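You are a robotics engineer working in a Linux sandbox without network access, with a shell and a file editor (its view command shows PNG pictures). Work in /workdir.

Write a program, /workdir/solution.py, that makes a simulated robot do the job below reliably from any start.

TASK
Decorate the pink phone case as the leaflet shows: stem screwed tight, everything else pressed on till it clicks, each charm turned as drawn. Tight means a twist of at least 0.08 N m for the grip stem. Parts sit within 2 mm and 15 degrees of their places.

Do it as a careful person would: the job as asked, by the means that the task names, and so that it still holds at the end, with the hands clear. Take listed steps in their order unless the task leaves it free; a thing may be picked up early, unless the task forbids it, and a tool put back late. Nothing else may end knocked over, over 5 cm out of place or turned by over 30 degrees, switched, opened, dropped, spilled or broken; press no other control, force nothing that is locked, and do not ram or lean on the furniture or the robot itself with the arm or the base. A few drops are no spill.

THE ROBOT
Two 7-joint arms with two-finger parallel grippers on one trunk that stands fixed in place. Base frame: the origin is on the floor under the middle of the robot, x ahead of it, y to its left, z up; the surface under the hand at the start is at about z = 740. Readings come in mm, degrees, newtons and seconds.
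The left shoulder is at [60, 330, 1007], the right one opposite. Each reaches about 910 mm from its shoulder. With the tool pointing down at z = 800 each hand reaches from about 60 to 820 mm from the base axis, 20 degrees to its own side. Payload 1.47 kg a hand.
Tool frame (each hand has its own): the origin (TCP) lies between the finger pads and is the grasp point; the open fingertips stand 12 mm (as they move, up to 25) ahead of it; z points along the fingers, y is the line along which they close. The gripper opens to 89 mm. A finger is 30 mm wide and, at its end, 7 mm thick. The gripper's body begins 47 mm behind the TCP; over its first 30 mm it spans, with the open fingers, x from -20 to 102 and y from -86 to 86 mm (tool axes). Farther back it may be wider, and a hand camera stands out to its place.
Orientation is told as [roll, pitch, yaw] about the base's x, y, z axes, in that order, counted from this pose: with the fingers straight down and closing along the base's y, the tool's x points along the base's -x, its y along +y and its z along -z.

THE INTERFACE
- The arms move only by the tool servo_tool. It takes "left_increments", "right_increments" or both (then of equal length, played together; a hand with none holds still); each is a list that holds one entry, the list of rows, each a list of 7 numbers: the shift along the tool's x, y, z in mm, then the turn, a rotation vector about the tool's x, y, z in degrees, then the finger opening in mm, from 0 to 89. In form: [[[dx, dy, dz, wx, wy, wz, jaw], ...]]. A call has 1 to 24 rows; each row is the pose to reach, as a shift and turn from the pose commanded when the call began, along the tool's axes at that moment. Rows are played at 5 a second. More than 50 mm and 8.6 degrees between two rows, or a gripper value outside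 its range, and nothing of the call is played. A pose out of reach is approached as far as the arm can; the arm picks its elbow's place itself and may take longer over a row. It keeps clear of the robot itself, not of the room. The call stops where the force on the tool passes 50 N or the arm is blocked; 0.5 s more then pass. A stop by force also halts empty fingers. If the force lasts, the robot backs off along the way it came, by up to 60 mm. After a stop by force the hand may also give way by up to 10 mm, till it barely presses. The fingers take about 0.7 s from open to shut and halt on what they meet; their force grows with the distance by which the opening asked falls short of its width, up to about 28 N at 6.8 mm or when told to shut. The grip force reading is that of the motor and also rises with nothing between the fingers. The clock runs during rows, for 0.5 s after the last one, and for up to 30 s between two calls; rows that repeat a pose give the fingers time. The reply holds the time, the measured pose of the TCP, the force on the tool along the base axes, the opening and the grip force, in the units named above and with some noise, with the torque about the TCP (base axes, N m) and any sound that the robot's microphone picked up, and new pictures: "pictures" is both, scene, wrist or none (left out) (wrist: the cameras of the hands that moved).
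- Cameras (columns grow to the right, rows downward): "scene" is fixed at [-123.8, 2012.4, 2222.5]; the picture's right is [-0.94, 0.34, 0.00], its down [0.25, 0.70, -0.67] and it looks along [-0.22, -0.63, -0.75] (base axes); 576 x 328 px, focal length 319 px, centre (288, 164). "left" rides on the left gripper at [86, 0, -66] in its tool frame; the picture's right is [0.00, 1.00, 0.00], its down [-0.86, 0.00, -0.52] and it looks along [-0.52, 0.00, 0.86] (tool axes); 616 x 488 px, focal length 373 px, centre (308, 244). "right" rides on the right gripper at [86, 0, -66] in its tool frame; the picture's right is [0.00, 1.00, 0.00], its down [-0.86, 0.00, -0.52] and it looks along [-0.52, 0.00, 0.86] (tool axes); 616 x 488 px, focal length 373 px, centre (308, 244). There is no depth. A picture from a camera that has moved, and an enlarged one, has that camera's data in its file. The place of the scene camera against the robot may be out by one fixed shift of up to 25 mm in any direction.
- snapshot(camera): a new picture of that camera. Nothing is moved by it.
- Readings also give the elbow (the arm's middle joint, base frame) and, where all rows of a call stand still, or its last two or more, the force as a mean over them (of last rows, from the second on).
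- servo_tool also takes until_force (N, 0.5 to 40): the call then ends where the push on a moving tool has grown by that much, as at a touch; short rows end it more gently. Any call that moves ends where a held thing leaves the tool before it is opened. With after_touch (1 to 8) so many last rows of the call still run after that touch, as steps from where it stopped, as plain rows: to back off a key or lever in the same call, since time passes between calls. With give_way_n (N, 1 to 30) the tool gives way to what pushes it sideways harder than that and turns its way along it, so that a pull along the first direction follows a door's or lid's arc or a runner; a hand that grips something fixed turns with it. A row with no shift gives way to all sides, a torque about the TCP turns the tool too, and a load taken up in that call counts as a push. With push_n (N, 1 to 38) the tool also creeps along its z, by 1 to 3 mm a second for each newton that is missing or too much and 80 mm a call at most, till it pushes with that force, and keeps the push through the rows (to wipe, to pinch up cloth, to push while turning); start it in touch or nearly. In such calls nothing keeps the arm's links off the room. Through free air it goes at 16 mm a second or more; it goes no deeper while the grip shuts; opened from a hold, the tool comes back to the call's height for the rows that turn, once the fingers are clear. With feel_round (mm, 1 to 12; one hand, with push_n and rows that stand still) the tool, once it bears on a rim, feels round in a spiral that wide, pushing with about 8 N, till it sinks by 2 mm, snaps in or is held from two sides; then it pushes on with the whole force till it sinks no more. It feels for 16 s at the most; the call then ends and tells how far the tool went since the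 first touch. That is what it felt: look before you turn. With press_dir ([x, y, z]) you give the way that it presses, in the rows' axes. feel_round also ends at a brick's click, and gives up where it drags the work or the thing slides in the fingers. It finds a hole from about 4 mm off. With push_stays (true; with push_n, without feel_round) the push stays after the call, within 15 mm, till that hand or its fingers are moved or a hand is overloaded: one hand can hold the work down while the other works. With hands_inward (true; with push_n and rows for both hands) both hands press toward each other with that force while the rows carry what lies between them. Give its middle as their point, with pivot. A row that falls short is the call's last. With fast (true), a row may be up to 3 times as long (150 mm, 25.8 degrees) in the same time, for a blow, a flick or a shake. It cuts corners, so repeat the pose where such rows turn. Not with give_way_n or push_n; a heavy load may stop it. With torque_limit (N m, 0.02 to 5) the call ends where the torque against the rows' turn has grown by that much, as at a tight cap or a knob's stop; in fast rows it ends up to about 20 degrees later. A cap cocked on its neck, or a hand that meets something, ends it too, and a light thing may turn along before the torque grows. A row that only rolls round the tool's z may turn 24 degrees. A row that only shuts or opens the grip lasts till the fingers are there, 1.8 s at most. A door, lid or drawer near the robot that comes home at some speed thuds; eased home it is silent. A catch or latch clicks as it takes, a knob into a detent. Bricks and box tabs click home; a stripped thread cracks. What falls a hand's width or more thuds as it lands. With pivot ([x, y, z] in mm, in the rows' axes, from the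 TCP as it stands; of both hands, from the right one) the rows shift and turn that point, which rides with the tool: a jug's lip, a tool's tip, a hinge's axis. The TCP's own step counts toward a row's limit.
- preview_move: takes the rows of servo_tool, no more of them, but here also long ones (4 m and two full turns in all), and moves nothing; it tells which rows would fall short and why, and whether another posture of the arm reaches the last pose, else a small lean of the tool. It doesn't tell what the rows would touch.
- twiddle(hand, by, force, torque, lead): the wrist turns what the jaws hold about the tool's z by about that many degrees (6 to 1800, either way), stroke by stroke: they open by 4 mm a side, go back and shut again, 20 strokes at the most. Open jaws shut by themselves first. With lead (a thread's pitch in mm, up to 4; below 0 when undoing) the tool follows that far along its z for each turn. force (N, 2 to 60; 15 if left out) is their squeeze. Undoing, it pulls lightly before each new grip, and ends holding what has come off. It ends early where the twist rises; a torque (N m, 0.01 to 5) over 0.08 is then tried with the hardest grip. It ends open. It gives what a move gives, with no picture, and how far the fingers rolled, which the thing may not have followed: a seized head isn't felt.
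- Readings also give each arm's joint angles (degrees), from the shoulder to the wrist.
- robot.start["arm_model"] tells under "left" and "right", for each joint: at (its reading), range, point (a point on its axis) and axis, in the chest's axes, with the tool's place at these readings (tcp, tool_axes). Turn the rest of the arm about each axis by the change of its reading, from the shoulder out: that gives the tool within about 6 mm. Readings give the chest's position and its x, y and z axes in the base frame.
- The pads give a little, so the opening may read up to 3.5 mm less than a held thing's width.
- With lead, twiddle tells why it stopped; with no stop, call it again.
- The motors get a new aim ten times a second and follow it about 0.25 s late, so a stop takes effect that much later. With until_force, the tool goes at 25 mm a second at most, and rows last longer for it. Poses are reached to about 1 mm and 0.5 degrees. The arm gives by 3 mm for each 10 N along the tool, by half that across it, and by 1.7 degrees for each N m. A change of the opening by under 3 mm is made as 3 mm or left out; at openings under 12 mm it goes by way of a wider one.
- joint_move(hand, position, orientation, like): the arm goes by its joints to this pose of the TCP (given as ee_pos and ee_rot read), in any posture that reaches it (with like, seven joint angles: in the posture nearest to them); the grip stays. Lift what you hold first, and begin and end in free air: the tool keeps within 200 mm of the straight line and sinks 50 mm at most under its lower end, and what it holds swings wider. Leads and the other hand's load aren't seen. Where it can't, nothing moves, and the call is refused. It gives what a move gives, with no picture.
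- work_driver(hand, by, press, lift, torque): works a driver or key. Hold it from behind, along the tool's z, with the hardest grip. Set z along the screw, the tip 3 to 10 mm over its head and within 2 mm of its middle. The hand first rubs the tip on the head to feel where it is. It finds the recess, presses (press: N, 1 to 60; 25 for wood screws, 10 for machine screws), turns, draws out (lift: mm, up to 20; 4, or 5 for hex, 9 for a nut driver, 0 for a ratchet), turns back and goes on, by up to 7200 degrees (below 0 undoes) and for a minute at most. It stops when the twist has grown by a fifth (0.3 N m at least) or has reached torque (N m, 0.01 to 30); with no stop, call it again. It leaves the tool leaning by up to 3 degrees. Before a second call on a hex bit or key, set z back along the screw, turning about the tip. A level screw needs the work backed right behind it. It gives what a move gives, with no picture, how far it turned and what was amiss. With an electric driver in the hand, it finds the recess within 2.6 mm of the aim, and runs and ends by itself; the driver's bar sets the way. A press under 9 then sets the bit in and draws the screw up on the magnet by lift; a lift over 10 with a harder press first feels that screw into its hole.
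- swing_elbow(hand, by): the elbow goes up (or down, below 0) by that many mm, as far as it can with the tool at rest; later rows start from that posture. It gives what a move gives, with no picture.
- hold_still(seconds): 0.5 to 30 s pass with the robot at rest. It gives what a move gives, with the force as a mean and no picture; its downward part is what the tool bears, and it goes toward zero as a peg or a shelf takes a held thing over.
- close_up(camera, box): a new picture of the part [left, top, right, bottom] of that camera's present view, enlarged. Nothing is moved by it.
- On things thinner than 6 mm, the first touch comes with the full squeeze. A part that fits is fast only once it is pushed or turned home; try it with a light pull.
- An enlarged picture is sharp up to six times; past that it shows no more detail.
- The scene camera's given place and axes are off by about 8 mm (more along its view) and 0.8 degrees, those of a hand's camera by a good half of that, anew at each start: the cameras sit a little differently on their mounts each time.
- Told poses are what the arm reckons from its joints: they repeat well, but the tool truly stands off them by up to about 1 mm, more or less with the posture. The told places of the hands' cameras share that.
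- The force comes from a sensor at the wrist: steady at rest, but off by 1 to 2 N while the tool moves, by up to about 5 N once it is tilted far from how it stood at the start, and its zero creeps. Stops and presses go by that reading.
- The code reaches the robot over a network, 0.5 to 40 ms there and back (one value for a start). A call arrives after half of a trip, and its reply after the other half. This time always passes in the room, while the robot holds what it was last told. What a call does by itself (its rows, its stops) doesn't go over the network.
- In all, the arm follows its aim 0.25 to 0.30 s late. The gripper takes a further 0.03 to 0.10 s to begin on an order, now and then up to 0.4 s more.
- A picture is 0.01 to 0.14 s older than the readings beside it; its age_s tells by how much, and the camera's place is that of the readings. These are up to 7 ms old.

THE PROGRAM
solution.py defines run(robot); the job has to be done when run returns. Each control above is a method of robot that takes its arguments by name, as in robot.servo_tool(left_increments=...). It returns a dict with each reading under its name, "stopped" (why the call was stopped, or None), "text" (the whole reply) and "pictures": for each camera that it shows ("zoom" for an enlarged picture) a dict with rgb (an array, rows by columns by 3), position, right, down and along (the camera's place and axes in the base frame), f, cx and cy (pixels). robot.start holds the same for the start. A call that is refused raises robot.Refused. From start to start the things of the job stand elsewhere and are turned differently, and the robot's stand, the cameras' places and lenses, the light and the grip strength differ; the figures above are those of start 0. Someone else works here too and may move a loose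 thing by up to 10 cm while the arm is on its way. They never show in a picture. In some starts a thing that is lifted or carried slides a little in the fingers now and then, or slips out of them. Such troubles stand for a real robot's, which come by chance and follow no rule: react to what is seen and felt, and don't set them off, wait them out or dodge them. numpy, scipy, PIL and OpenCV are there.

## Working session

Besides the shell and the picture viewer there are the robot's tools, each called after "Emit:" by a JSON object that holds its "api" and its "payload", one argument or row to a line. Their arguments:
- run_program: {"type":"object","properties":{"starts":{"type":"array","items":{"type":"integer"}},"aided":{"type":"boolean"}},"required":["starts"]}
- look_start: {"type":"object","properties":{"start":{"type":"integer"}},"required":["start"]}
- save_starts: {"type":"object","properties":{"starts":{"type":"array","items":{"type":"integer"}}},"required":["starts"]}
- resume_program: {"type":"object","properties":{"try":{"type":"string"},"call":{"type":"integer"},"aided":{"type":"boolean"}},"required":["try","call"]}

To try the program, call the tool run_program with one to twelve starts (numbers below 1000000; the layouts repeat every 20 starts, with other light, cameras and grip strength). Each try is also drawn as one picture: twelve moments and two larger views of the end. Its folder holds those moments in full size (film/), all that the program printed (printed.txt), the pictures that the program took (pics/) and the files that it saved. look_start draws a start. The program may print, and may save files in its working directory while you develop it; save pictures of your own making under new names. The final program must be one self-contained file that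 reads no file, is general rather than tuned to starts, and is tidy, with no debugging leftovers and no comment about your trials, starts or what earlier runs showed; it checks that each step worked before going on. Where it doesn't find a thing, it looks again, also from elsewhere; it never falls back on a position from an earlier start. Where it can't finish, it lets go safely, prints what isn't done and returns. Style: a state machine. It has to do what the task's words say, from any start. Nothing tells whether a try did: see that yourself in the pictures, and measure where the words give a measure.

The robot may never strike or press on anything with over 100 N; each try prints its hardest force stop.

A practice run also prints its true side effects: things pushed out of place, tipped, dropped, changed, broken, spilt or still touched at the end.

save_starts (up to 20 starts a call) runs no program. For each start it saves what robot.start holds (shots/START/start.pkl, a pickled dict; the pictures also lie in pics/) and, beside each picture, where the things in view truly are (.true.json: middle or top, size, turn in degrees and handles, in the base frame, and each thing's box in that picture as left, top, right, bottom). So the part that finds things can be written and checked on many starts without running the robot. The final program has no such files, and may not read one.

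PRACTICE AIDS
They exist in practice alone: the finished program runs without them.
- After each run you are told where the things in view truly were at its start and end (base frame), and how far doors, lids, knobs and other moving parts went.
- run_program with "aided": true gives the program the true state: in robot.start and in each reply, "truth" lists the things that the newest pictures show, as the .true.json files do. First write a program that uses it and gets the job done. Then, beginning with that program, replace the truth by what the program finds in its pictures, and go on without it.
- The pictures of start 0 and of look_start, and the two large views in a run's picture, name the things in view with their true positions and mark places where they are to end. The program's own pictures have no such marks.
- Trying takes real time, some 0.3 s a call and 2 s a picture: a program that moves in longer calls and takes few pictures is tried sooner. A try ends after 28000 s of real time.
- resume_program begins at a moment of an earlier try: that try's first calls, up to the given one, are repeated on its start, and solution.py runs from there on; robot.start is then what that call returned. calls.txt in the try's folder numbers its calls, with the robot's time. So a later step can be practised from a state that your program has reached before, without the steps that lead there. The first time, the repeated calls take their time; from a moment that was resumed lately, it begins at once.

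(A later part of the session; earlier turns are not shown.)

View /workdir/tmp/a.png

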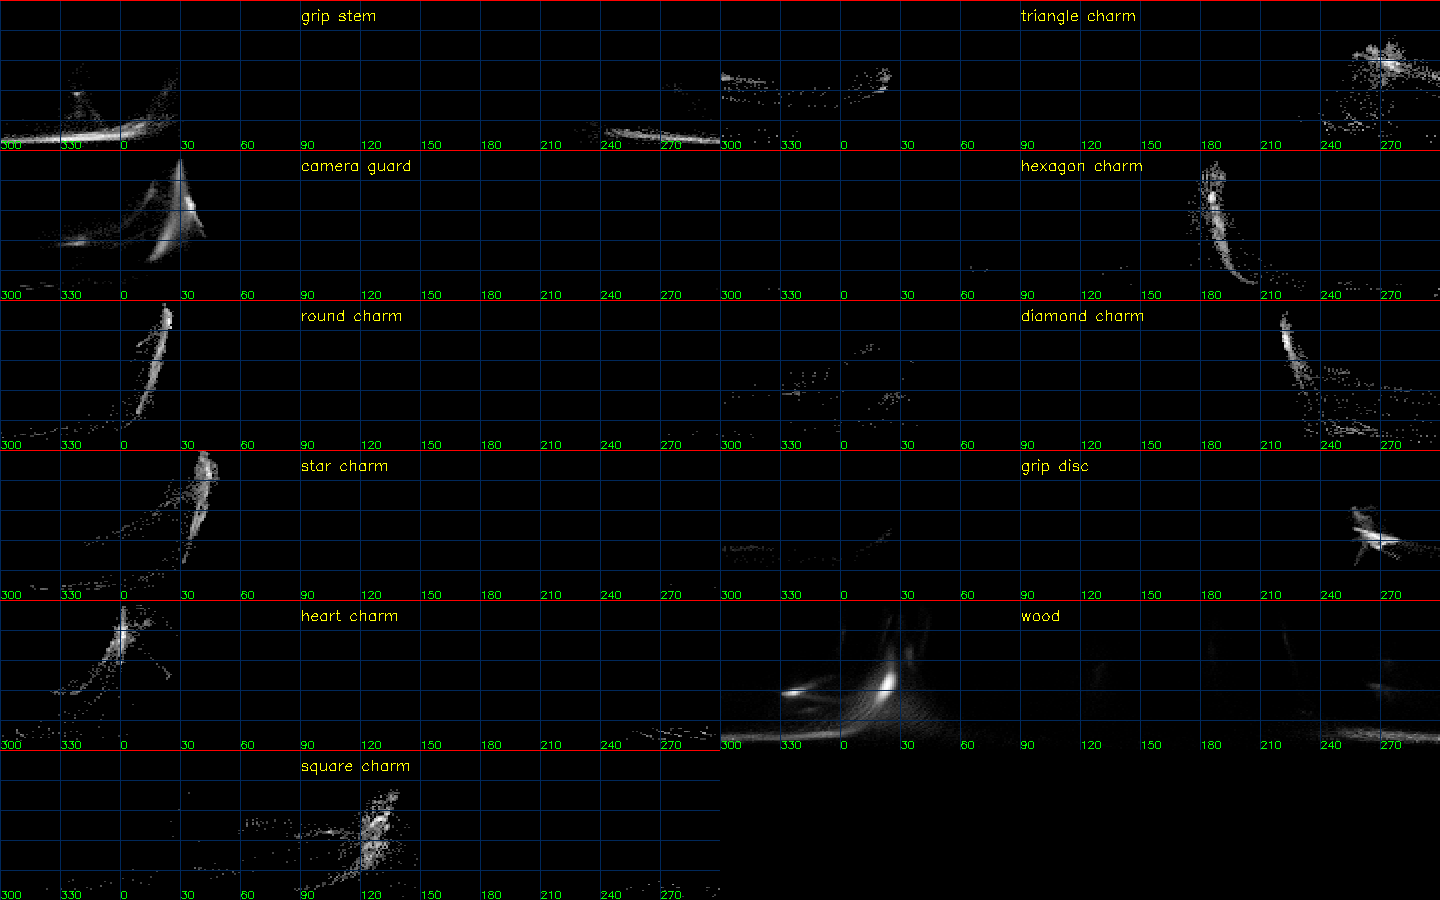

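```bash
cd /workdir && ls -la . src dev tmp runs | head -120 && cat src/00_head.py src/10_geom.py src/20_arm.py
```

```text
.:
total 52
drwxr-xr-x  9 agent agent  4096 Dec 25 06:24 .
drwxr-xr-x 22 root  root   4096 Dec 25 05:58 ..
drwxr-xr-x  2 agent agent  4096 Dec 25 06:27 dev
drwxr-xr-x  2 agent agent  4096 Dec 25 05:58 pics
drwxr-xr-x 32 agent agent  4096 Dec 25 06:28 runs
drwxr-xr-x 22 agent agent  4096 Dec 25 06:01 shots
-rw-r--r--  1 agent agent 11741 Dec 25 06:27 solution.py
drwxr-xr-x  2 agent agent  4096 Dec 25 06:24 src
drwxr-xr-x  3 agent agent  4096 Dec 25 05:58 start0
drwxr-xr-x  2 agent agent  4096 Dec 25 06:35 tmp

dev:
total 60
drwxr-xr-x 2 agent agent 4096 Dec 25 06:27 .
drwxr-xr-x 9 agent agent 4096 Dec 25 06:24 ..
-rw-r--r-- 1 agent agent 3089 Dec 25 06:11 base.py
-rw-r--r-- 1 agent agent 2261 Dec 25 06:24 collect.py
-rw-r--r-- 1 agent agent 3132 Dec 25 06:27 drop.py
-rw-r--r-- 1 agent agent  713 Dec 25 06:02 p1.py
-rw-r--r-- 1 agent agent  192 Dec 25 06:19 p10.py
-rw-r--r-- 1 agent agent  827 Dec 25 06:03 p2.py
-rw-r--r-- 1 agent agent 1224 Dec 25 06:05 p3.py
-rw-r--r-- 1 agent agent  673 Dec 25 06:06 p4.py
-rw-r--r-- 1 agent agent  640 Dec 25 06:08 p5.py
-rw-r--r-- 1 agent agent 1205 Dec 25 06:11 p6.py
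-rw-r--r-- 1 agent agent 1121 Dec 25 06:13 p7.py
-rw-r--r-- 1 agent agent  640 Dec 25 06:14 p8.py
-rw-r--r-- 1 agent agent 1980 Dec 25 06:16 p9.py

runs:
total 128
drwxr-xr-x 32 agent agent 4096 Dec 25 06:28 .
drwxr-xr-x  9 agent agent 4096 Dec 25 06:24 ..
drwxr-xr-x  3 agent agent 4096 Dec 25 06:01 002_start1
drwxr-xr-x  4 agent agent 4096 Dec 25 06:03 003_start7
drwxr-xr-x  4 agent agent 4096 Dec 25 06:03 004_start13
drwxr-xr-x  4 agent agent 4096 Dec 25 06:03 004_start4
drwxr-xr-x  4 agent agent 4096 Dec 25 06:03 004_start7
drwxr-xr-x  4 agent agent 4096 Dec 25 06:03 004_start8
drwxr-xr-x  4 agent agent 4096 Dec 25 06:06 005_start2
drwxr-xr-x  4 agent agent 4096 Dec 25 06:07 006_start18
drwxr-xr-x  3 agent agent 4096 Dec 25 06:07 007_start18
drwxr-xr-x  4 agent agent 4096 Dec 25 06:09 008_start2
drwxr-xr-x  4 agent agent 4096 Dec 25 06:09 008_start25
drwxr-xr-x  4 agent agent 4096 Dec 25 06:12 009_start7
drwxr-xr-x  4 agent agent 4096 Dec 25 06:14 010_start7
drwxr-xr-x  4 agent agent 4096 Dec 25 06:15 011_start7
drwxr-xr-x  4 agent agent 4096 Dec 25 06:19 012_start7
drwxr-xr-x  4 agent agent 4096 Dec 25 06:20 013_start7
drwxr-xr-x  4 agent agent 4096 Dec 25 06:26 014_start18
drwxr-xr-x  4 agent agent 4096 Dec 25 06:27 014_start19
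drwxr-xr-x  4 agent agent 4096 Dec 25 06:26 014_start22
drwxr-xr-x  4 agent agent 4096 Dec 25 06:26 014_start24
drwxr-xr-x  4 agent agent 4096 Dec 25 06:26 014_start29
drwxr-xr-x  4 agent agent 4096 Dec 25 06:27 014_start3
drwxr-xr-x  4 agent agent 4096 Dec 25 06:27 014_start36
drwxr-xr-x  4 agent agent 4096 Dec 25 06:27 014_start8
drwxr-xr-x  4 agent agent 4096 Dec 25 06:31 015_start26
drwxr-xr-x  4 agent agent 4096 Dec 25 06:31 015_start30
drwxr-xr-x  4 agent agent 4096 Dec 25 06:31 015_start33
drwxr-xr-x  4 agent agent 4096 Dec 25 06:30 015_start34
drwxr-xr-x  4 agent agent 4096 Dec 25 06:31 015_start37
drwxr-xr-x  4 agent agent 4096 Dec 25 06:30 015_start7

src:
total 24
drwxr-xr-x 2 agent agent 4096 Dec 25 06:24 .
drwxr-xr-x 9 agent agent 4096 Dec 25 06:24 ..
-rw-r--r-- 1 agent agent  131 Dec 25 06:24 00_head.py
-rw-r--r-- 1 agent agent 2007 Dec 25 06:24 10_geom.py
-rw-r--r-- 1 agent agent 6471 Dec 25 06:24 20_arm.py

tmp:
total 16568
drwxr-xr-x 2 agent agent    4096 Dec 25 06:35 .
drwxr-xr-x 9 agent agent    4096 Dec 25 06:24 ..
-rw-r--r-- 1 agent agent  205031 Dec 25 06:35 a.png
-rw-r--r-- 1 agent agent     630 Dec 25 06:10 c2.py
-rw-r--r-- 1 agent agent    2593 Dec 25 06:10 cal.py
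-rw-r--r-- 1 agent agent    1181 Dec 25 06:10 cal2.py
-rw-r--r-- 1 agent agent    2360 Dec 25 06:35 col.py
-rw-r--r-- 1 agent agent     376 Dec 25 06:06 kin.py
-rw-r--r-- 1 agent agent 4138771 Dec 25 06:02 m0.png
-rw-r--r-- 1 agent agent 4184789 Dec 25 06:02 m1.png
-rw-r--r-- 1 agent agent 4070040 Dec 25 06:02 m2.png
-rw-r--r-- 1 agent agent 4305128 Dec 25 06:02 m3.png
-rw-r--r-- 1 agent agent     493 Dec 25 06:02 mont.py
-rw-r--r-- 1 agent agent     346 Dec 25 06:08 mount.py
-rw-r--r-- 1 agent agent     851 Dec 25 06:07 reach.py
-rw-r--r-- 1 agent agent     301 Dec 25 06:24 t.py
-rw-r--r-- 1 agent agent     596 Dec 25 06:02 tr.py
import math

import cv2
import numpy as np
from scipy.optimize import least_squares
from scipy.spatial.transform import Rotation


# ---------------------------------------------------------------- geometry

UP = np.array([0.0, 0.0, 1.0])
TOOL_DOWN = np.diag([-1.0, 1.0, -1.0])


def unit(v):
    v = np.asarray(v, float)
    return v / max(np.linalg.norm(v), 1e-9)


def turn(vector):
    """The rotation by a rotation vector in degrees."""
    return cv2.Rodrigues(np.radians(np.asarray(vector, float)))[0]


def turn_of(R):
    return Rotation.from_matrix(R).as_rotvec(degrees=True)


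def spin(angle):
    c, s = math.cos(math.radians(angle)), math.sin(math.radians(angle))
    return np.array([[c, -s, 0.0], [s, c, 0.0], [0.0, 0.0, 1.0]])


def angle_between(a, b):
    return math.degrees(math.acos(min(1.0, max(-1.0, float(unit(a) @ unit(b))))))


def swing(a, b):
    """The shortest rotation that takes direction a to direction b."""
    axis = np.cross(a, b)
    if np.linalg.norm(axis) < 1e-7:
        axis = np.cross(a, [1.0, 0.0, 0.0] if abs(unit(a)[0]) < 0.9 else [0.0, 1.0, 0.0])
    return turn(unit(axis) * angle_between(a, b))


def heading(v):
    return math.degrees(math.atan2(v[1], v[0]))


def wrap(angle, period=360.0):
    return (angle + period / 2) % period - period / 2


def tool_axes(yaw, lean=0.0):
    """Fingers down, turned by yaw; a positive lean raises the camera's side."""
    return spin(yaw) @ TOOL_DOWN @ turn([0, lean, 0])


class Pose:
    """A rigid frame: axes R and origin p."""

    def __init__(self, R, p):
        self.R, self.p = np.array(R, float), np.array(p, float)

    def __matmul__(self, other):
        return Pose(self.R @ other.R, self.R @ other.p + self.p)

    def __call__(self, points):
        return np.asarray(points, float) @ self.R.T + self.p

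    @property
    def inverse(self):
        return Pose(self.R.T, -self.R.T @ self.p)

    @property
    def tilt(self):
        return angle_between(self.R[:, 2], UP)

    def shifted(self, shift):
        return Pose(self.R, self.p + shift)

    def raised(self, height):
        return Pose(self.R, self.p + height * UP)
# ---------------------------------------------------------------- hands and cameras

CAMERA_MOUNT = Pose(np.array([[0, 1, 0], [-0.85622, 0, -0.51661], [-0.51661, 0, 0.85622]]).T, [86.4, 0, -66.1])
WIDE_OPEN = 89.0


def fingertip(gap):
    """How far the fingertips stand ahead of the TCP at this opening."""
    return float(np.interp(gap, [0, 12, 20, 30, 40, 60, 89], [24.2, 25.1, 25.2, 24.7, 23.9, 21.0, 12.2]))


class Trouble(Exception):
    """A step did not work out; the state machine decides what comes next."""


class View:
    """A picture with the pose of the tool that carried its camera."""

    def __init__(self, picture, tool, mount):
        self.rgb = np.ascontiguousarray(picture["rgb"])
        self.f = float(picture["f"])
        self.centre = np.array([picture["cx"] - 0.5, picture["cy"] - 0.5])
        self.size = np.array(self.rgb.shape[1::-1])
        self.tool = tool
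        self.camera = tool @ mount

    def project(self, points, camera=None):
        camera = camera or self.camera
        local = (np.asarray(points, float) - camera.p) @ camera.R
        return self.centre + self.f * local[..., :2] / np.maximum(local[..., 2:], 1.0)

    def rays(self, pixels):
        flat = (np.asarray(pixels, float) - self.centre) / self.f
        return np.concatenate([flat, np.ones(flat.shape[:-1] + (1,))], -1) @ self.camera.R.T

    def on_level(self, pixels, z):
        rays = self.rays(pixels)
        return self.camera.p + rays * (z - self.camera.p[2]) / np.minimum(rays[..., 2:], -0.02)

    def scale(self, point):
        """Pixels per mm at this point."""
        return self.f / max((np.asarray(point) - self.camera.p) @ self.camera.R[:, 2], 1.0)

    def shows(self, pixels, margin=0):
        return np.all((pixels >= margin) & (pixels <= self.size - 1 - margin), axis=-1)


class Hand:
    """One arm with its gripper and camera."""

    def __init__(self, robot, side, latest):
        self.robot, self.side, self.latest = robot, side, latest
        self.sign = 1 if side == "left" else -1
        self.shoulder = np.array(robot.start["chest position"]) + robot.start["arm_model"][side]["point"][0]
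        self.lens = robot.start["pictures"][side]
        self.mount = CAMERA_MOUNT
        self.jaw = WIDE_OPEN

    def read(self, name):
        return self.latest[f"{self.side}_{name}"]

    def note(self, reply):
        self.latest.update({"stopped": None, **reply})
        return reply

    @property
    def pose(self):
        R = Rotation.from_euler("xyz", self.read("ee_rot"), degrees=True).as_matrix()
        return Pose(R @ TOOL_DOWN, self.read("ee_pos"))

    @property
    def force(self):
        return np.array(self.read("contact_force"))

    @property
    def gap(self):
        return float(self.read("finger_gap"))

    def stretch(self, pose):
        """Distance from shoulder to wrist, and how far the last joint is wound (0 to 360)."""
        along = pose.R[:, 2]
        arm = pose.p - 246.8 * along - self.shoulder
        outward = unit(arm - (arm @ along) * along)
        return np.linalg.norm(arm - 76 * outward), heading([-outward @ pose.R[:, 0], outward @ pose.R[:, 1]]) * -1 % 360

    def reaches(self, pose, spare=6.0):
        stretch, winding = self.stretch(pose)
        return 200 < stretch < 648.5 - spare and 22 < winding < 338

    def play(self, rows, **options):
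        """Plays rows of (shift, turn, opening) and returns the reply."""
        rows = [[float(x) for x in (*shift, *vector, jaw)] for shift, vector, jaw in rows]
        return self.note(self.robot.servo_tool(**{f"{self.side}_increments": [rows]}, pictures="none", **options))

    def path(self, goal, step):
        """Poses from here to the goal that turn the way round that the last joint allows."""
        here = self.pose
        wound = 180 + self.sign * self.read("joint angles")[6]
        leans, yaws = [], []
        for pose, winding in ((here, wound), (goal, self.stretch(goal)[1])):
            lean = swing(-UP, pose.R[:, 2])
            about = heading(pose.p - self.shoulder) + winding
            leans.append(turn_of(lean))
            yaws.append(about + wrap(heading(-(lean.T @ pose.R)[:, 0]) - about))
        if angle_between(here.R[:, 0], goal.R[:, 0]) < 12 and abs(yaws[1] - yaws[0]) > 180:
            yaws[1] = yaws[0] + wrap(yaws[1] - yaws[0])
        angle = math.hypot(yaws[1] - yaws[0], np.linalg.norm(leans[1] - leans[0]))
        count = max(1, math.ceil(np.linalg.norm(goal.p - here.p) / step), math.ceil(angle / 7.5))
        return [Pose(turn(leans[0] + s * (leans[1] - leans[0])) @ tool_axes(yaws[0] + s * (yaws[1] - yaws[0])),
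                     here.p + s * (goal.p - here.p)) for s in np.arange(1, count + 1) / count]

    def move(self, goal, jaw=None, step=40.0, **options):
        """Goes straight to the goal. Returns why it was stopped, or None."""
        self.jaw = self.jaw if jaw is None else jaw
        for _ in range(8):
            path = self.path(goal, step)
            back = self.pose.inverse
            rows = [(back(pose.p), turn_of(back.R @ pose.R), self.jaw) for pose in path[:22]]
            stopped = self.play(rows + rows[-1:], **options)["stopped"]
            if stopped or len(path) <= 22:
                return stopped
        return "the goal was not reached"

    def set_jaw(self, jaw):
        self.jaw = jaw
        return self.play([((0, 0, 0), (0, 0, 0), jaw)] * 3)

    def look(self):
        picture = self.note(self.robot.snapshot(camera=self.side))["pictures"][self.side]
        return View(picture, self.pose, self.mount)

    def look_at(self, point, radius):
        """An enlarged picture of what lies within the radius of the point."""
        whole = View(self.lens, self.pose, self.mount)
        half = np.minimum(max(radius * whole.scale(point), 41) * whole.size / whole.size[1], whole.size / 2)
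        centre = np.clip(whole.project(point), half, whole.size - half)
        box = [int(round(x)) for x in (*(centre - half), *(centre + half))]
        picture = self.note(self.robot.close_up(camera=self.side, box=box))["pictures"]["zoom"]
        return View(picture, self.pose, self.mount)

    def viewpoint(self, point, R, distance, below=-6.0):
        """The tool pose with axes R whose camera sees the point so many degrees below its axis."""
        ray = self.mount.R @ [0, math.sin(math.radians(below)), math.cos(math.radians(below))]
        return Pose(R, point - R @ (self.mount.p + distance * ray))
```

```bash
cd /workdir && cat dev/collect.py dev/drop.py tmp/cal2.py; cat solution.py | wc -l
```

```text
import pickle
def truth(r):
    t=r['truth']
    if isinstance(t,dict): t=t['things']
    return {x['name']:x for x in t}
def pack(v,H): return dict(rgb=v.rgb,f=v.f,cx=v.centre[0]+.5,cy=v.centre[1]+.5,R=v.tool.R,p=v.tool.p,side=H.side,gap=H.gap,truth=truth(H.latest))
def run(robot):
    latest=dict(robot.start); L=Hand(robot,'left',latest); R=Hand(robot,'right',latest)
    T=truth(robot.start); D={}
    def take(key,H,v):
        D.setdefault(key,[]).append(pack(v,H)); T.update(truth(latest))
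    for H in (L,R):
        H.move(Pose(tool_axes(0),[340,H.sign*190,1100])); take('survey',H,H.look())
    for H in (L,R):
        H.move(Pose(tool_axes(0,-12),[430,H.sign*130,1120])); take('survey2',H,H.look())
    park=lambda H: H.move(Pose(tool_axes(H.sign*60),[300,H.sign*420,1020]))
    park(L); park(R)
    C=np.array(T['charm case']['centre'])+[0,0,6.5]
    for H in (L,R):
        for yaw,lean,off,dist in [(20,0,(0,-40),230),(20,15,(0,50),200),(90,0,(0,0),180),(90,-12,(-30,0),230),(160,0,(0,0),220),(160,15,(-50,0),200)]:
            P=H.viewpoint(C+[*off,0],tool_axes(H.sign*yaw,lean),dist)
            while not H.stretch(P)[0]<635: P=P.shifted(5*unit((H.shoulder-P.p)*[1,1,0]))
            s=H.move(P); take('cal',H,H.look())
            if s or np.linalg.norm(H.pose.p-P.p)>3: print('miss',H.side,yaw,lean,s,H.pose.p-P.p,H.stretch(P),H.read('joint angles')[6])
        for n,t in list(T.items()):
            if not any(k in n for k in ('charm','grip','guard')) or n=='charm case' or 'oval' in n or 'pentagon' in n: continue
            X=np.array(t['centre'])
            if (X[1]>C[1])!=(H is L): continue
            az=heading(X-H.shoulder)
            for k,rel in enumerate((40,-40) if X[0]>C[0]+100 else (40,110)):
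                P=H.viewpoint(X,tool_axes(az+rel*H.sign,0),200,4)
                for ln in (0,-10,-20):
                    P=H.viewpoint(X,tool_axes(az+rel*H.sign,ln),200,4)
                    if H.reaches(P): break
                s=H.move(P); take(n,H,H.look_at(X,42 if 'guard' in n else 26))
                if s or np.linalg.norm(H.pose.p-P.p)>3: print('miss',n,s,H.pose.p-P.p,H.stretch(P),H.read('joint angles')[6])
        H.move(H.pose.raised(60)); park(H)
    D['truth']=T
    pickle.dump(D,open('data.pkl','wb'))

import pickle
def truth(r):
    t=r['truth']
    if isinstance(t,dict): t=t['things']
    return {x['name']:x for x in t}
def pack(v,H): return dict(rgb=v.rgb,f=v.f,cx=v.centre[0]+.5,cy=v.centre[1]+.5,R=v.tool.R,p=v.tool.p,side=H.side,gap=H.gap,truth=truth(H.latest))
G={'grip stem':(0,26,-5),'camera guard':(0,31,1),'round charm':(0,17,1),'star charm':(90,19,1),'heart charm':(90,16,1),'square charm':(0,15,1),'triangle charm':(90,16,1),'hexagon charm':(90,16,1),'diamond charm':(35.5,12,1),'grip disc':(0,34,-2.5)}
def run(robot):
    latest=dict(robot.start); L=Hand(robot,'left',latest); R=Hand(robot,'right',latest)
    T=truth(robot.start); D={}; rng=np.random.default_rng(int(abs(L.pose.p[0])*10))
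    def take(key,H,v):
        D.setdefault(key,[]).append(pack(v,H)); T.update(truth(latest))
    for H in (L,R):
        H.move(Pose(tool_axes(0),[340,H.sign*190,1100])); take('survey',H,H.look())
    park=lambda H: H.move(Pose(tool_axes(H.sign*60),[300,H.sign*420,1020]),jaw=89)
    park(L); park(R)
    C=np.array(T['charm case']['centre'])+[0,0,6.5]; out=[]
    for H in (L,R):
        for yaw,lean,off,dist in [(20,0,(0,-40),230),(20,15,(0,50),200),(90,0,(0,0),180),(90,-12,(-30,0),230),(160,0,(0,0),220),(160,15,(-50,0),200)]:
            P=H.viewpoint(C+[*off,0],tool_axes(H.sign*yaw,lean),dist)
            while not H.stretch(P)[0]<635: P=P.shifted(5*unit((H.shoulder-P.p)*[1,1,0]))
            s=H.move(P); H.move(P); take('cal',H,H.look())
        for n in [n for n in G if (T[n]['centre'][1]>C[1])==(H is L)]:
            t=T[n]; X=np.array(t['centre']); a,w,dz=G[n]
            if t['tilt']>10: continue
            az=heading(X-H.shoulder); yaw=t['yaw']+a-90
            yaw=az+H.sign*(30+(H.sign*(yaw-az)-30)%180)
            P=Pose(tool_axes(yaw),X+[0.4,0,dz+fingertip(w)])
            H.move(P.raised(60),jaw=w+12); H.move(P.raised(25)); take('hover '+n,H,H.look_at(X,26)); H.move(P,step=10); H.move(P); H.set_jaw(0); g=H.gap
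            take('shut '+n,H,H.look_at(X,42 if 'guard' in n else 24))
            s=H.move(P.raised(45),step=15)
            if not s:
                take('hand '+n,H,H.look_at(H.pose([0,0,25]),42 if 'guard' in n else 24))
                where=rng.integers(3); Y=[X[:2],C[:2]+rng.uniform(-1,1,2)*[60,20],np.array([C[0]-rng.uniform(130,170),X[1]])][where]
                s=H.move(Pose(P.R,[*Y,P.p[2]+45]))
                if not s: take('hand '+n,H,H.look_at(H.pose([0,0,25]),42 if 'guard' in n else 24))
            H.set_jaw(50); H.move(H.pose.raised(90),jaw=89); H.look(); T.update(truth(latest)); H.look(); T.update(truth(latest))
            t=T[n]; X=np.array(t['centre']); out.append(f"{n.split()[n[0] in 'gc']} g{g} {'SLIP ' if s else ''}z{X[2]:.0f} T{t['tilt']}")
            az=heading(X-H.shoulder)
            for k,rel in enumerate((40,110)):
                P=H.viewpoint(X,tool_axes(az+rel*H.sign,0),200,4)
                if not H.reaches(P): continue
                H.move(P); H.move(P); take(n,H,H.look_at(X,42 if 'guard' in n else 26))
        H.move(H.pose.raised(60)); park(H)
    D['truth']=T; print('; '.join(out))
    pickle.dump(D,open('data.pkl','wb'))
exec(open('tmp/cal.py').read().split("for run in")[0])
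for run in ['008_start2','008_start25']:
  for h in ['left','right']:
    Ps=[pickle.load(open(f'runs/{run}/{h}{i}.pkl','rb')) for i in range(12)]
    U=[holes(P,[488,70,769]) for P in Ps]
    for mode in ['told','ee','eepos']:
      def res(x,fr=True):
        o=[]
        a=x[9]; Hr=H@np.array([[np.cos(a),np.sin(a)],[-np.sin(a),np.cos(a)]])
        for P,u in zip(Ps,U):
            A=np.c_[P['right'],P['down'],P['along']]; pos=P['position']
            if mode=='ee': A=P['R']@CAX
            if mode!='told': pos=P['ee']+A@CAX.T@[86.4,0,-66.1]
            B=A@Rot.from_rotvec(x[3:6]).as_matrix()
            Q=dict(P,position=pos+A@x[:3],right=B[:,0],down=B[:,1],along=B[:,2])
            o.append(np.nan_to_num(proj(Q,w(Hr,x[6:9]))-u[:,:2]))
        if not fr: return np.array(o)
        return np.array(o).ravel()
      x=np.zeros(10); x[6:9]=488,70,769
      s=least_squares(res,x,loss='soft_l1',f_scale=.5); x=s.x
      r=res(x,False)
      print(run,h,mode,'dt',x[:3],'dr',np.degrees(x[3:6]),'case',x[6:9],np.degrees(x[9]).round(2),'mad',(np.median(abs(s.fun))*1.48).round(3),'view',np.median(r,1).std().round(2))
274
```

```bash
cd /workdir && cat tmp/cal.py tmp/col.py; python -c "
import pickle
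D=pickle.load(open('runs/015_start7/data.pkl','rb'))
print(D.keys())
for k,v in D['truth'].items(): print(k,v)
"
```

```text
import pickle,numpy as np,sys,cv2
sys.path.insert(0,'dev')
from base import *
from scipy.optimize import least_squares
np.set_printoptions(suppress=True,linewidth=200,precision=2)
H=np.array([(21,65),(21,33),(0,-5),(-25,-34),(25,-34),(0,-52),(-25,-70),(25,-70)],float)
def w(H,c): return np.c_[c[0]+H[:,1],c[1]-H[:,0],np.full(len(H),c[2])]
def holes(P,c):
    out=[]
    g=P['rgb'][...,0].astype(np.float32)
    for X in w(H,c):
        u=proj(P,X); r=int(12*P['f']/np.linalg.norm(X-P['position']))
        x0,y0=int(u[0])-r,int(u[1])-r
        if x0<0 or y0<0 or x0+2*r>616 or y0+2*r>488: out.append([np.nan]*3); continue
        p=g[y0:y0+2*r,x0:x0+2*r]; bg=np.percentile(p,70)
        n,lab,st,ce=cv2.connectedComponentsWithStats((p<bg*0.65).astype(np.uint8))
        k=[i for i in range(1,n) if st[i,0]>0 and st[i,1]>0 and st[i,0]+st[i,2]<2*r and st[i,1]+st[i,3]<2*r and st[i,4]>15]
        if not k: out.append([np.nan]*3); continue
        i=min(k,key=lambda i:np.linalg.norm(ce[i]-r))
        m=cv2.dilate((lab==i).astype(np.uint8),np.ones((5,5)))>0
        lo=np.percentile(p[lab==i],80)
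        wt=np.clip((bg*.93-p)/(bg*.93-lo),0,1)*m
        yy,xx=np.mgrid[:2*r,:2*r]
        out.append([x0+(xx*wt).sum()/wt.sum()+.5,y0+(yy*wt).sum()/wt.sum()+.5,2*np.sqrt(wt.sum()/np.pi)*np.linalg.norm(X-P['position'])/P['f']])
    return np.array(out)
for run in ['008_start2','008_start25']:
  for h in ['left','right']:
    Ps=[pickle.load(open(f'runs/{run}/{h}{i}.pkl','rb')) for i in range(12)]
    off=np.array([P['R'].T@(P['position']-P['ee']) for P in Ps]); print(run,h,'told mount',off.mean(0),off.std(0))
    U=[holes(P,[488,70,769]) for P in Ps]
    def res(x,fr=True):
        o=[]
        Hh=H+x[10:26].reshape(8,2); a=x[9]; Hr=Hh@np.array([[np.cos(a),np.sin(a)],[-np.sin(a),np.cos(a)]])
        for P,u in zip(Ps,U):
            A=np.c_[P['right'],P['down'],P['along']]; B=A@Rot.from_rotvec(x[3:6]).as_matrix()
            Q=dict(P,position=P['position']+A@x[:3],right=B[:,0],down=B[:,1],along=B[:,2],f=P['f']*(1+x[26]))
            o.append(np.nan_to_num(proj(Q,w(Hr,x[6:9]))-u[:,:2]))
        if not fr: return np.array(o)
        return np.r_[np.array(o).ravel(),x[10:26]*0.1,x[26]*1]
    x=np.zeros(27); x[6:9]=488,70,769
    s=least_squares(res,x); x=s.x
    print(' dt',x[:3],'dr',np.degrees(x[3:6]),'case',x[6:9],np.degrees(x[9]).round(2),'df%',(x[26]*100).round(2),'rms',s.fun.std().round(3))
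    print(' ',(H+x[10:26].reshape(8,2)).ravel())
    r=res(x,False); print('  per view mean',r.mean(1).ravel(),'within',(r-r.mean(1,keepdims=True)).std().round(3), 'diam',U[1][:,2])
import pickle,glob
exec(open('src/00_head.py').read()+open('src/10_geom.py').read()+open('src/20_arm.py').read())
np.set_printoptions(suppress=True,linewidth=200,precision=2)
N=['grip stem','camera guard','round charm','star charm','heart charm','square charm','triangle charm','hexagon charm','diamond charm','grip disc']
def V(d): return View(d,Pose(d['R'],d['p']),CAMERA_MOUNT)
S={n:[] for n in N+['wood','pink','tray']}
for f in sorted(glob.glob('runs/01[45]*/data.pkl')):
    D=pickle.load(open(f,'rb')); G={}
    for side in ('left','right'):
        im=[d for d in D['cal'] if d['side']==side][2]['rgb'].astype(float)+1
        m=(im[...,0]>1.2*im[...,1])&(im[...,2]>0.95*im[...,1])&(im[...,0]>70)&(im[...,0]>im[...,2])
        p=np.median(im[m],0); w=np.median(im[(im[...,0]>1.15*im[...,1])&(im[...,2]<.85*im[...,1])&(im[...,0]>50)],0)
        print(f[5:17],side,p,p/p[1],w/w[1],w/p)
        G[side]=np.array([200,122,152])/p
        for d in D['cal']+D['survey']:
            if d['side']!=side: continue
            a=cv2.GaussianBlur(d['rgb'],(0,0),1).astype(np.float32)*G[side].astype(np.float32); S['wood'].append(a[::9,::9].reshape(-1,3))
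    for n in N:
        for d in D.get(n,[]):
            if n not in d['truth']: continue
            v=V(d); X=np.array(d['truth'][n]['centre']); u=v.project(X); r=v.scale(X)*(3 if 'charm' in n else 8)
            a=cv2.GaussianBlur(d['rgb'],(0,0),2).astype(np.float32)*G[d['side']].astype(np.float32)
            if 'guard' in n: r=v.scale(X)*14
            S[n].append(a[max(0,int(u[1]-r)):int(u[1]+r):4,max(0,int(u[0]-r)):int(u[0]+r):4].reshape(-1,3))
rows=[]
for n in N+['wood']:
    a=np.concatenate(S[n]); h=cv2.cvtColor(a[None].astype(np.float32)/255,cv2.COLOR_RGB2HSV)[0]
    h=h[h[:,2]>0.1]
    H=np.histogram2d(1-h[:,1],(h[:,0]+60)%360,[100,360],[[0,1],[0,360]])[0]
    H=np.log1p(H/len(h)*3e4); H=(H/H.max()*255).astype(np.uint8); H=cv2.cvtColor(cv2.resize(H,None,fx=2,fy=1.5,interpolation=0),cv2.COLOR_GRAY2BGR)
    for x in range(0,360,30): cv2.line(H,(2*x,0),(2*x,150),(90,40,0)); cv2.putText(H,str((x-60)%360),(2*x,148),0,.35,(0,255,0))
    for y in range(0,150,30): cv2.line(H,(0,y),(720,y),(0,0,255) if y==0 else (90,40,0))
    cv2.putText(H,n,(300,20),0,.5,(0,255,255)); rows.append(H)
rows.append(rows[0]*0)
cv2.imwrite('tmp/a.png',np.hstack([np.vstack(rows[:6]),np.vstack(rows[6:])]))
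dict_keys(['survey', 'cal', 'hover round charm', 'shut round charm', 'hand round charm', 'round charm', 'hover star charm', 'shut star charm', 'star charm', 'hover square charm', 'shut square charm', 'hand square charm', 'square charm', 'hover hexagon charm', 'shut hexagon charm', 'hand hexagon charm', 'hexagon charm', 'hover grip stem', 'shut grip stem', 'hand grip stem', 'grip stem', 'hover camera guard', 'shut camera guard', 'hand camera guard', 'camera guard', 'hover heart charm', 'shut heart charm', 'hand heart charm', 'heart charm', 'hover diamond charm', 'shut diamond charm', 'hand diamond charm', 'hover grip disc', 'shut grip disc', 'hand grip disc', 'grip disc', 'truth'])
star charm {'name': 'star charm', 'centre': [505.0, 232.0, 758.0], 'size': [20.0, 19.0, 12.0], 'yaw': 107.0, 'tilt': 0, 'foot_top_z': [752.0, 764.0]}
round charm {'name': 'round charm', 'centre': [349.0, 228.0, 749.0], 'size': [17.0, 17.0, 12.0], 'yaw': -147.0, 'tilt': 90, 'foot_top_z': [737.0, 760.0]}
triangle charm {'name': 'triangle charm', 'centre': [516.0, -130.0, 757.0], 'size': [18.0, 16.0, 12.0], 'yaw': 6.0, 'tilt': 42, 'foot_top_z': [744.0, 769.0]}
square charm {'name': 'square charm', 'centre': [446.0, 57.0, 775.0], 'size': [15.0, 15.0, 12.0], 'yaw': -57.0, 'tilt': 31, 'foot_top_z': [766.0, 784.0]}
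heart charm {'name': 'heart charm', 'centre': [470.0, -132.0, 758.0], 'size': [18.0, 17.0, 12.0], 'yaw': 27.0, 'tilt': 180, 'foot_top_z': [752.0, 764.0]}
diamond charm {'name': 'diamond charm', 'centre': [274.0, -209.0, 746.0], 'size': [15.0, 21.0, 12.0], 'yaw': 5.0, 'tilt': 90, 'foot_top_z': [734.0, 758.0]}
hexagon charm {'name': 'hexagon charm', 'centre': [523.0, 270.0, 754.0], 'size': [18.0, 16.0, 12.0], 'yaw': -75.0, 'tilt': 0, 'foot_top_z': [748.0, 760.0]}
camera guard {'name': 'camera guard', 'centre': [339.0, 58.0, 744.0], 'size': [31.0, 61.0, 9.0], 'yaw': -77.0, 'tilt': 0, 'foot_top_z': [740.0, 749.0]}
grip stem {'name': 'grip stem', 'centre': [510.0, -115.0, 763.0], 'size': [26.0, 26.0, 22.0], 'yaw': -112.0, 'tilt': 125, 'foot_top_z': [745.0, 782.0]}
grip disc {'name': 'grip disc', 'centre': [302.0, -144.0, 745.0], 'size': [34.0, 34.0, 10.0], 'yaw': -128.0, 'tilt': 0, 'foot_top_z': [740.0, 749.0]}
oval charm {'name': 'oval charm', 'centre': [473.0, 270.0, 754.0], 'size': [13.0, 21.0, 12.0], 'yaw': -65.0, 'tilt': 0, 'foot_top_z': [748.0, 760.0]}
pentagon charm {'name': 'pentagon charm', 'centre': [499.0, -80.0, 754.0], 'size': [18.0, 18.0, 12.0], 'yaw': -65.0, 'tilt': 0, 'foot_top_z': [748.0, 760.0]}
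charm case {'name': 'charm case', 'centre': [488.0, 70.0, 762.0], 'size': [81.0, 169.0, 13.0], 'yaw': -90.0, 'tilt': 0, 'foot_top_z': [756.0, 769.0]}
leaflet {'name': 'leaflet', 'centre': [720.0, 151.0, 873.0], 'size': [420.0, 193.0, 265.0], 'yaw': -95.0, 'tilt': 0, 'foot_top_z': [740.0, 1005.0]}
pocket power bank {'name': 'pocket power bank', 'centre': [623.0, 595.0, 771.0], 'size': [40.0, 100.0, 26.0], 'yaw': -90.0, 'tilt': 0, 'foot_top_z': [758.0, 784.0]}
purple lead {'name': 'purple lead', 'centre': [388.0, 565.0, 742.0], 'corners': [[489.0, 541.0, 744.0], [489.0, 589.0, 744.0], [309.0, 583.0, 742.0], [304.0, 548.0, 742.0]], 'top_z': 744.0}
small purple plug {'name': 'small purple plug', 'centre': [507.0, 541.0, 744.0], 'size': [13.0, 8.0, 40.0], 'yaw': -90.0, 'tilt': 90, 'foot_top_z': [740.0, 748.0]}
large purple plug {'name': 'large purple plug', 'centre': [508.0, 589.0, 744.0], 'size': [16.0, 9.0, 42.0], 'yaw': -90.0, 'tilt': 90, 'foot_top_z': [740.0, 749.0]}
```

View /workdir/start0/pics/000_left.png

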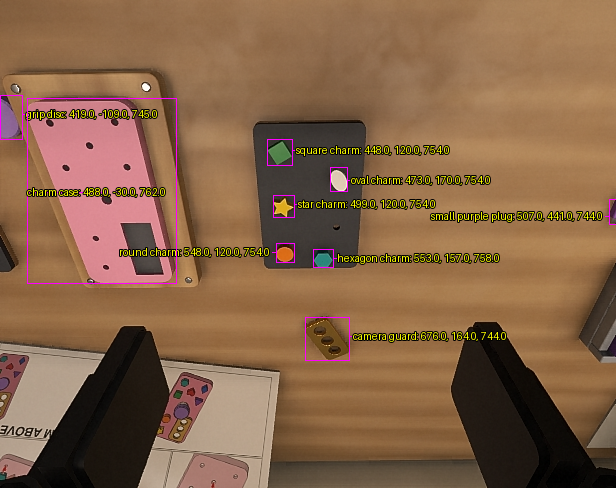

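```bash
cd /workdir && cat > tmp/mont2.py <<'E'
import pickle,sys,glob,numpy as np,cv2
def mont(ims,cols,w=308):
    ims=[cv2.resize(i,(w,int(w*488/616)),interpolation=cv2.INTER_AREA) for i in ims]
    while len(ims)%cols: ims.append(ims[0]*0)
    return np.vstack([np.hstack(ims[i:i+cols]) for i in range(0,len(ims),cols)])
if __name__=='__main__':
    N=['grip stem','camera guard','round charm','star charm','heart charm','square charm','triangle charm','hexagon charm','diamond charm','grip disc']
    ims=[]
    for f in sys.argv[2:]:
        D=pickle.load(open(f'runs/{f}/data.pkl','rb'))
        for n in N:
            for d in D.get(sys.argv[1].replace('N',n),[])[:1]: ims.append(d['rgb'][...,::-1])
    cv2.imwrite('tmp/a.png',mont(ims,5))
E
python tmp/mont2.py N 014_start22 015_start30
```

```text
(no output)
```

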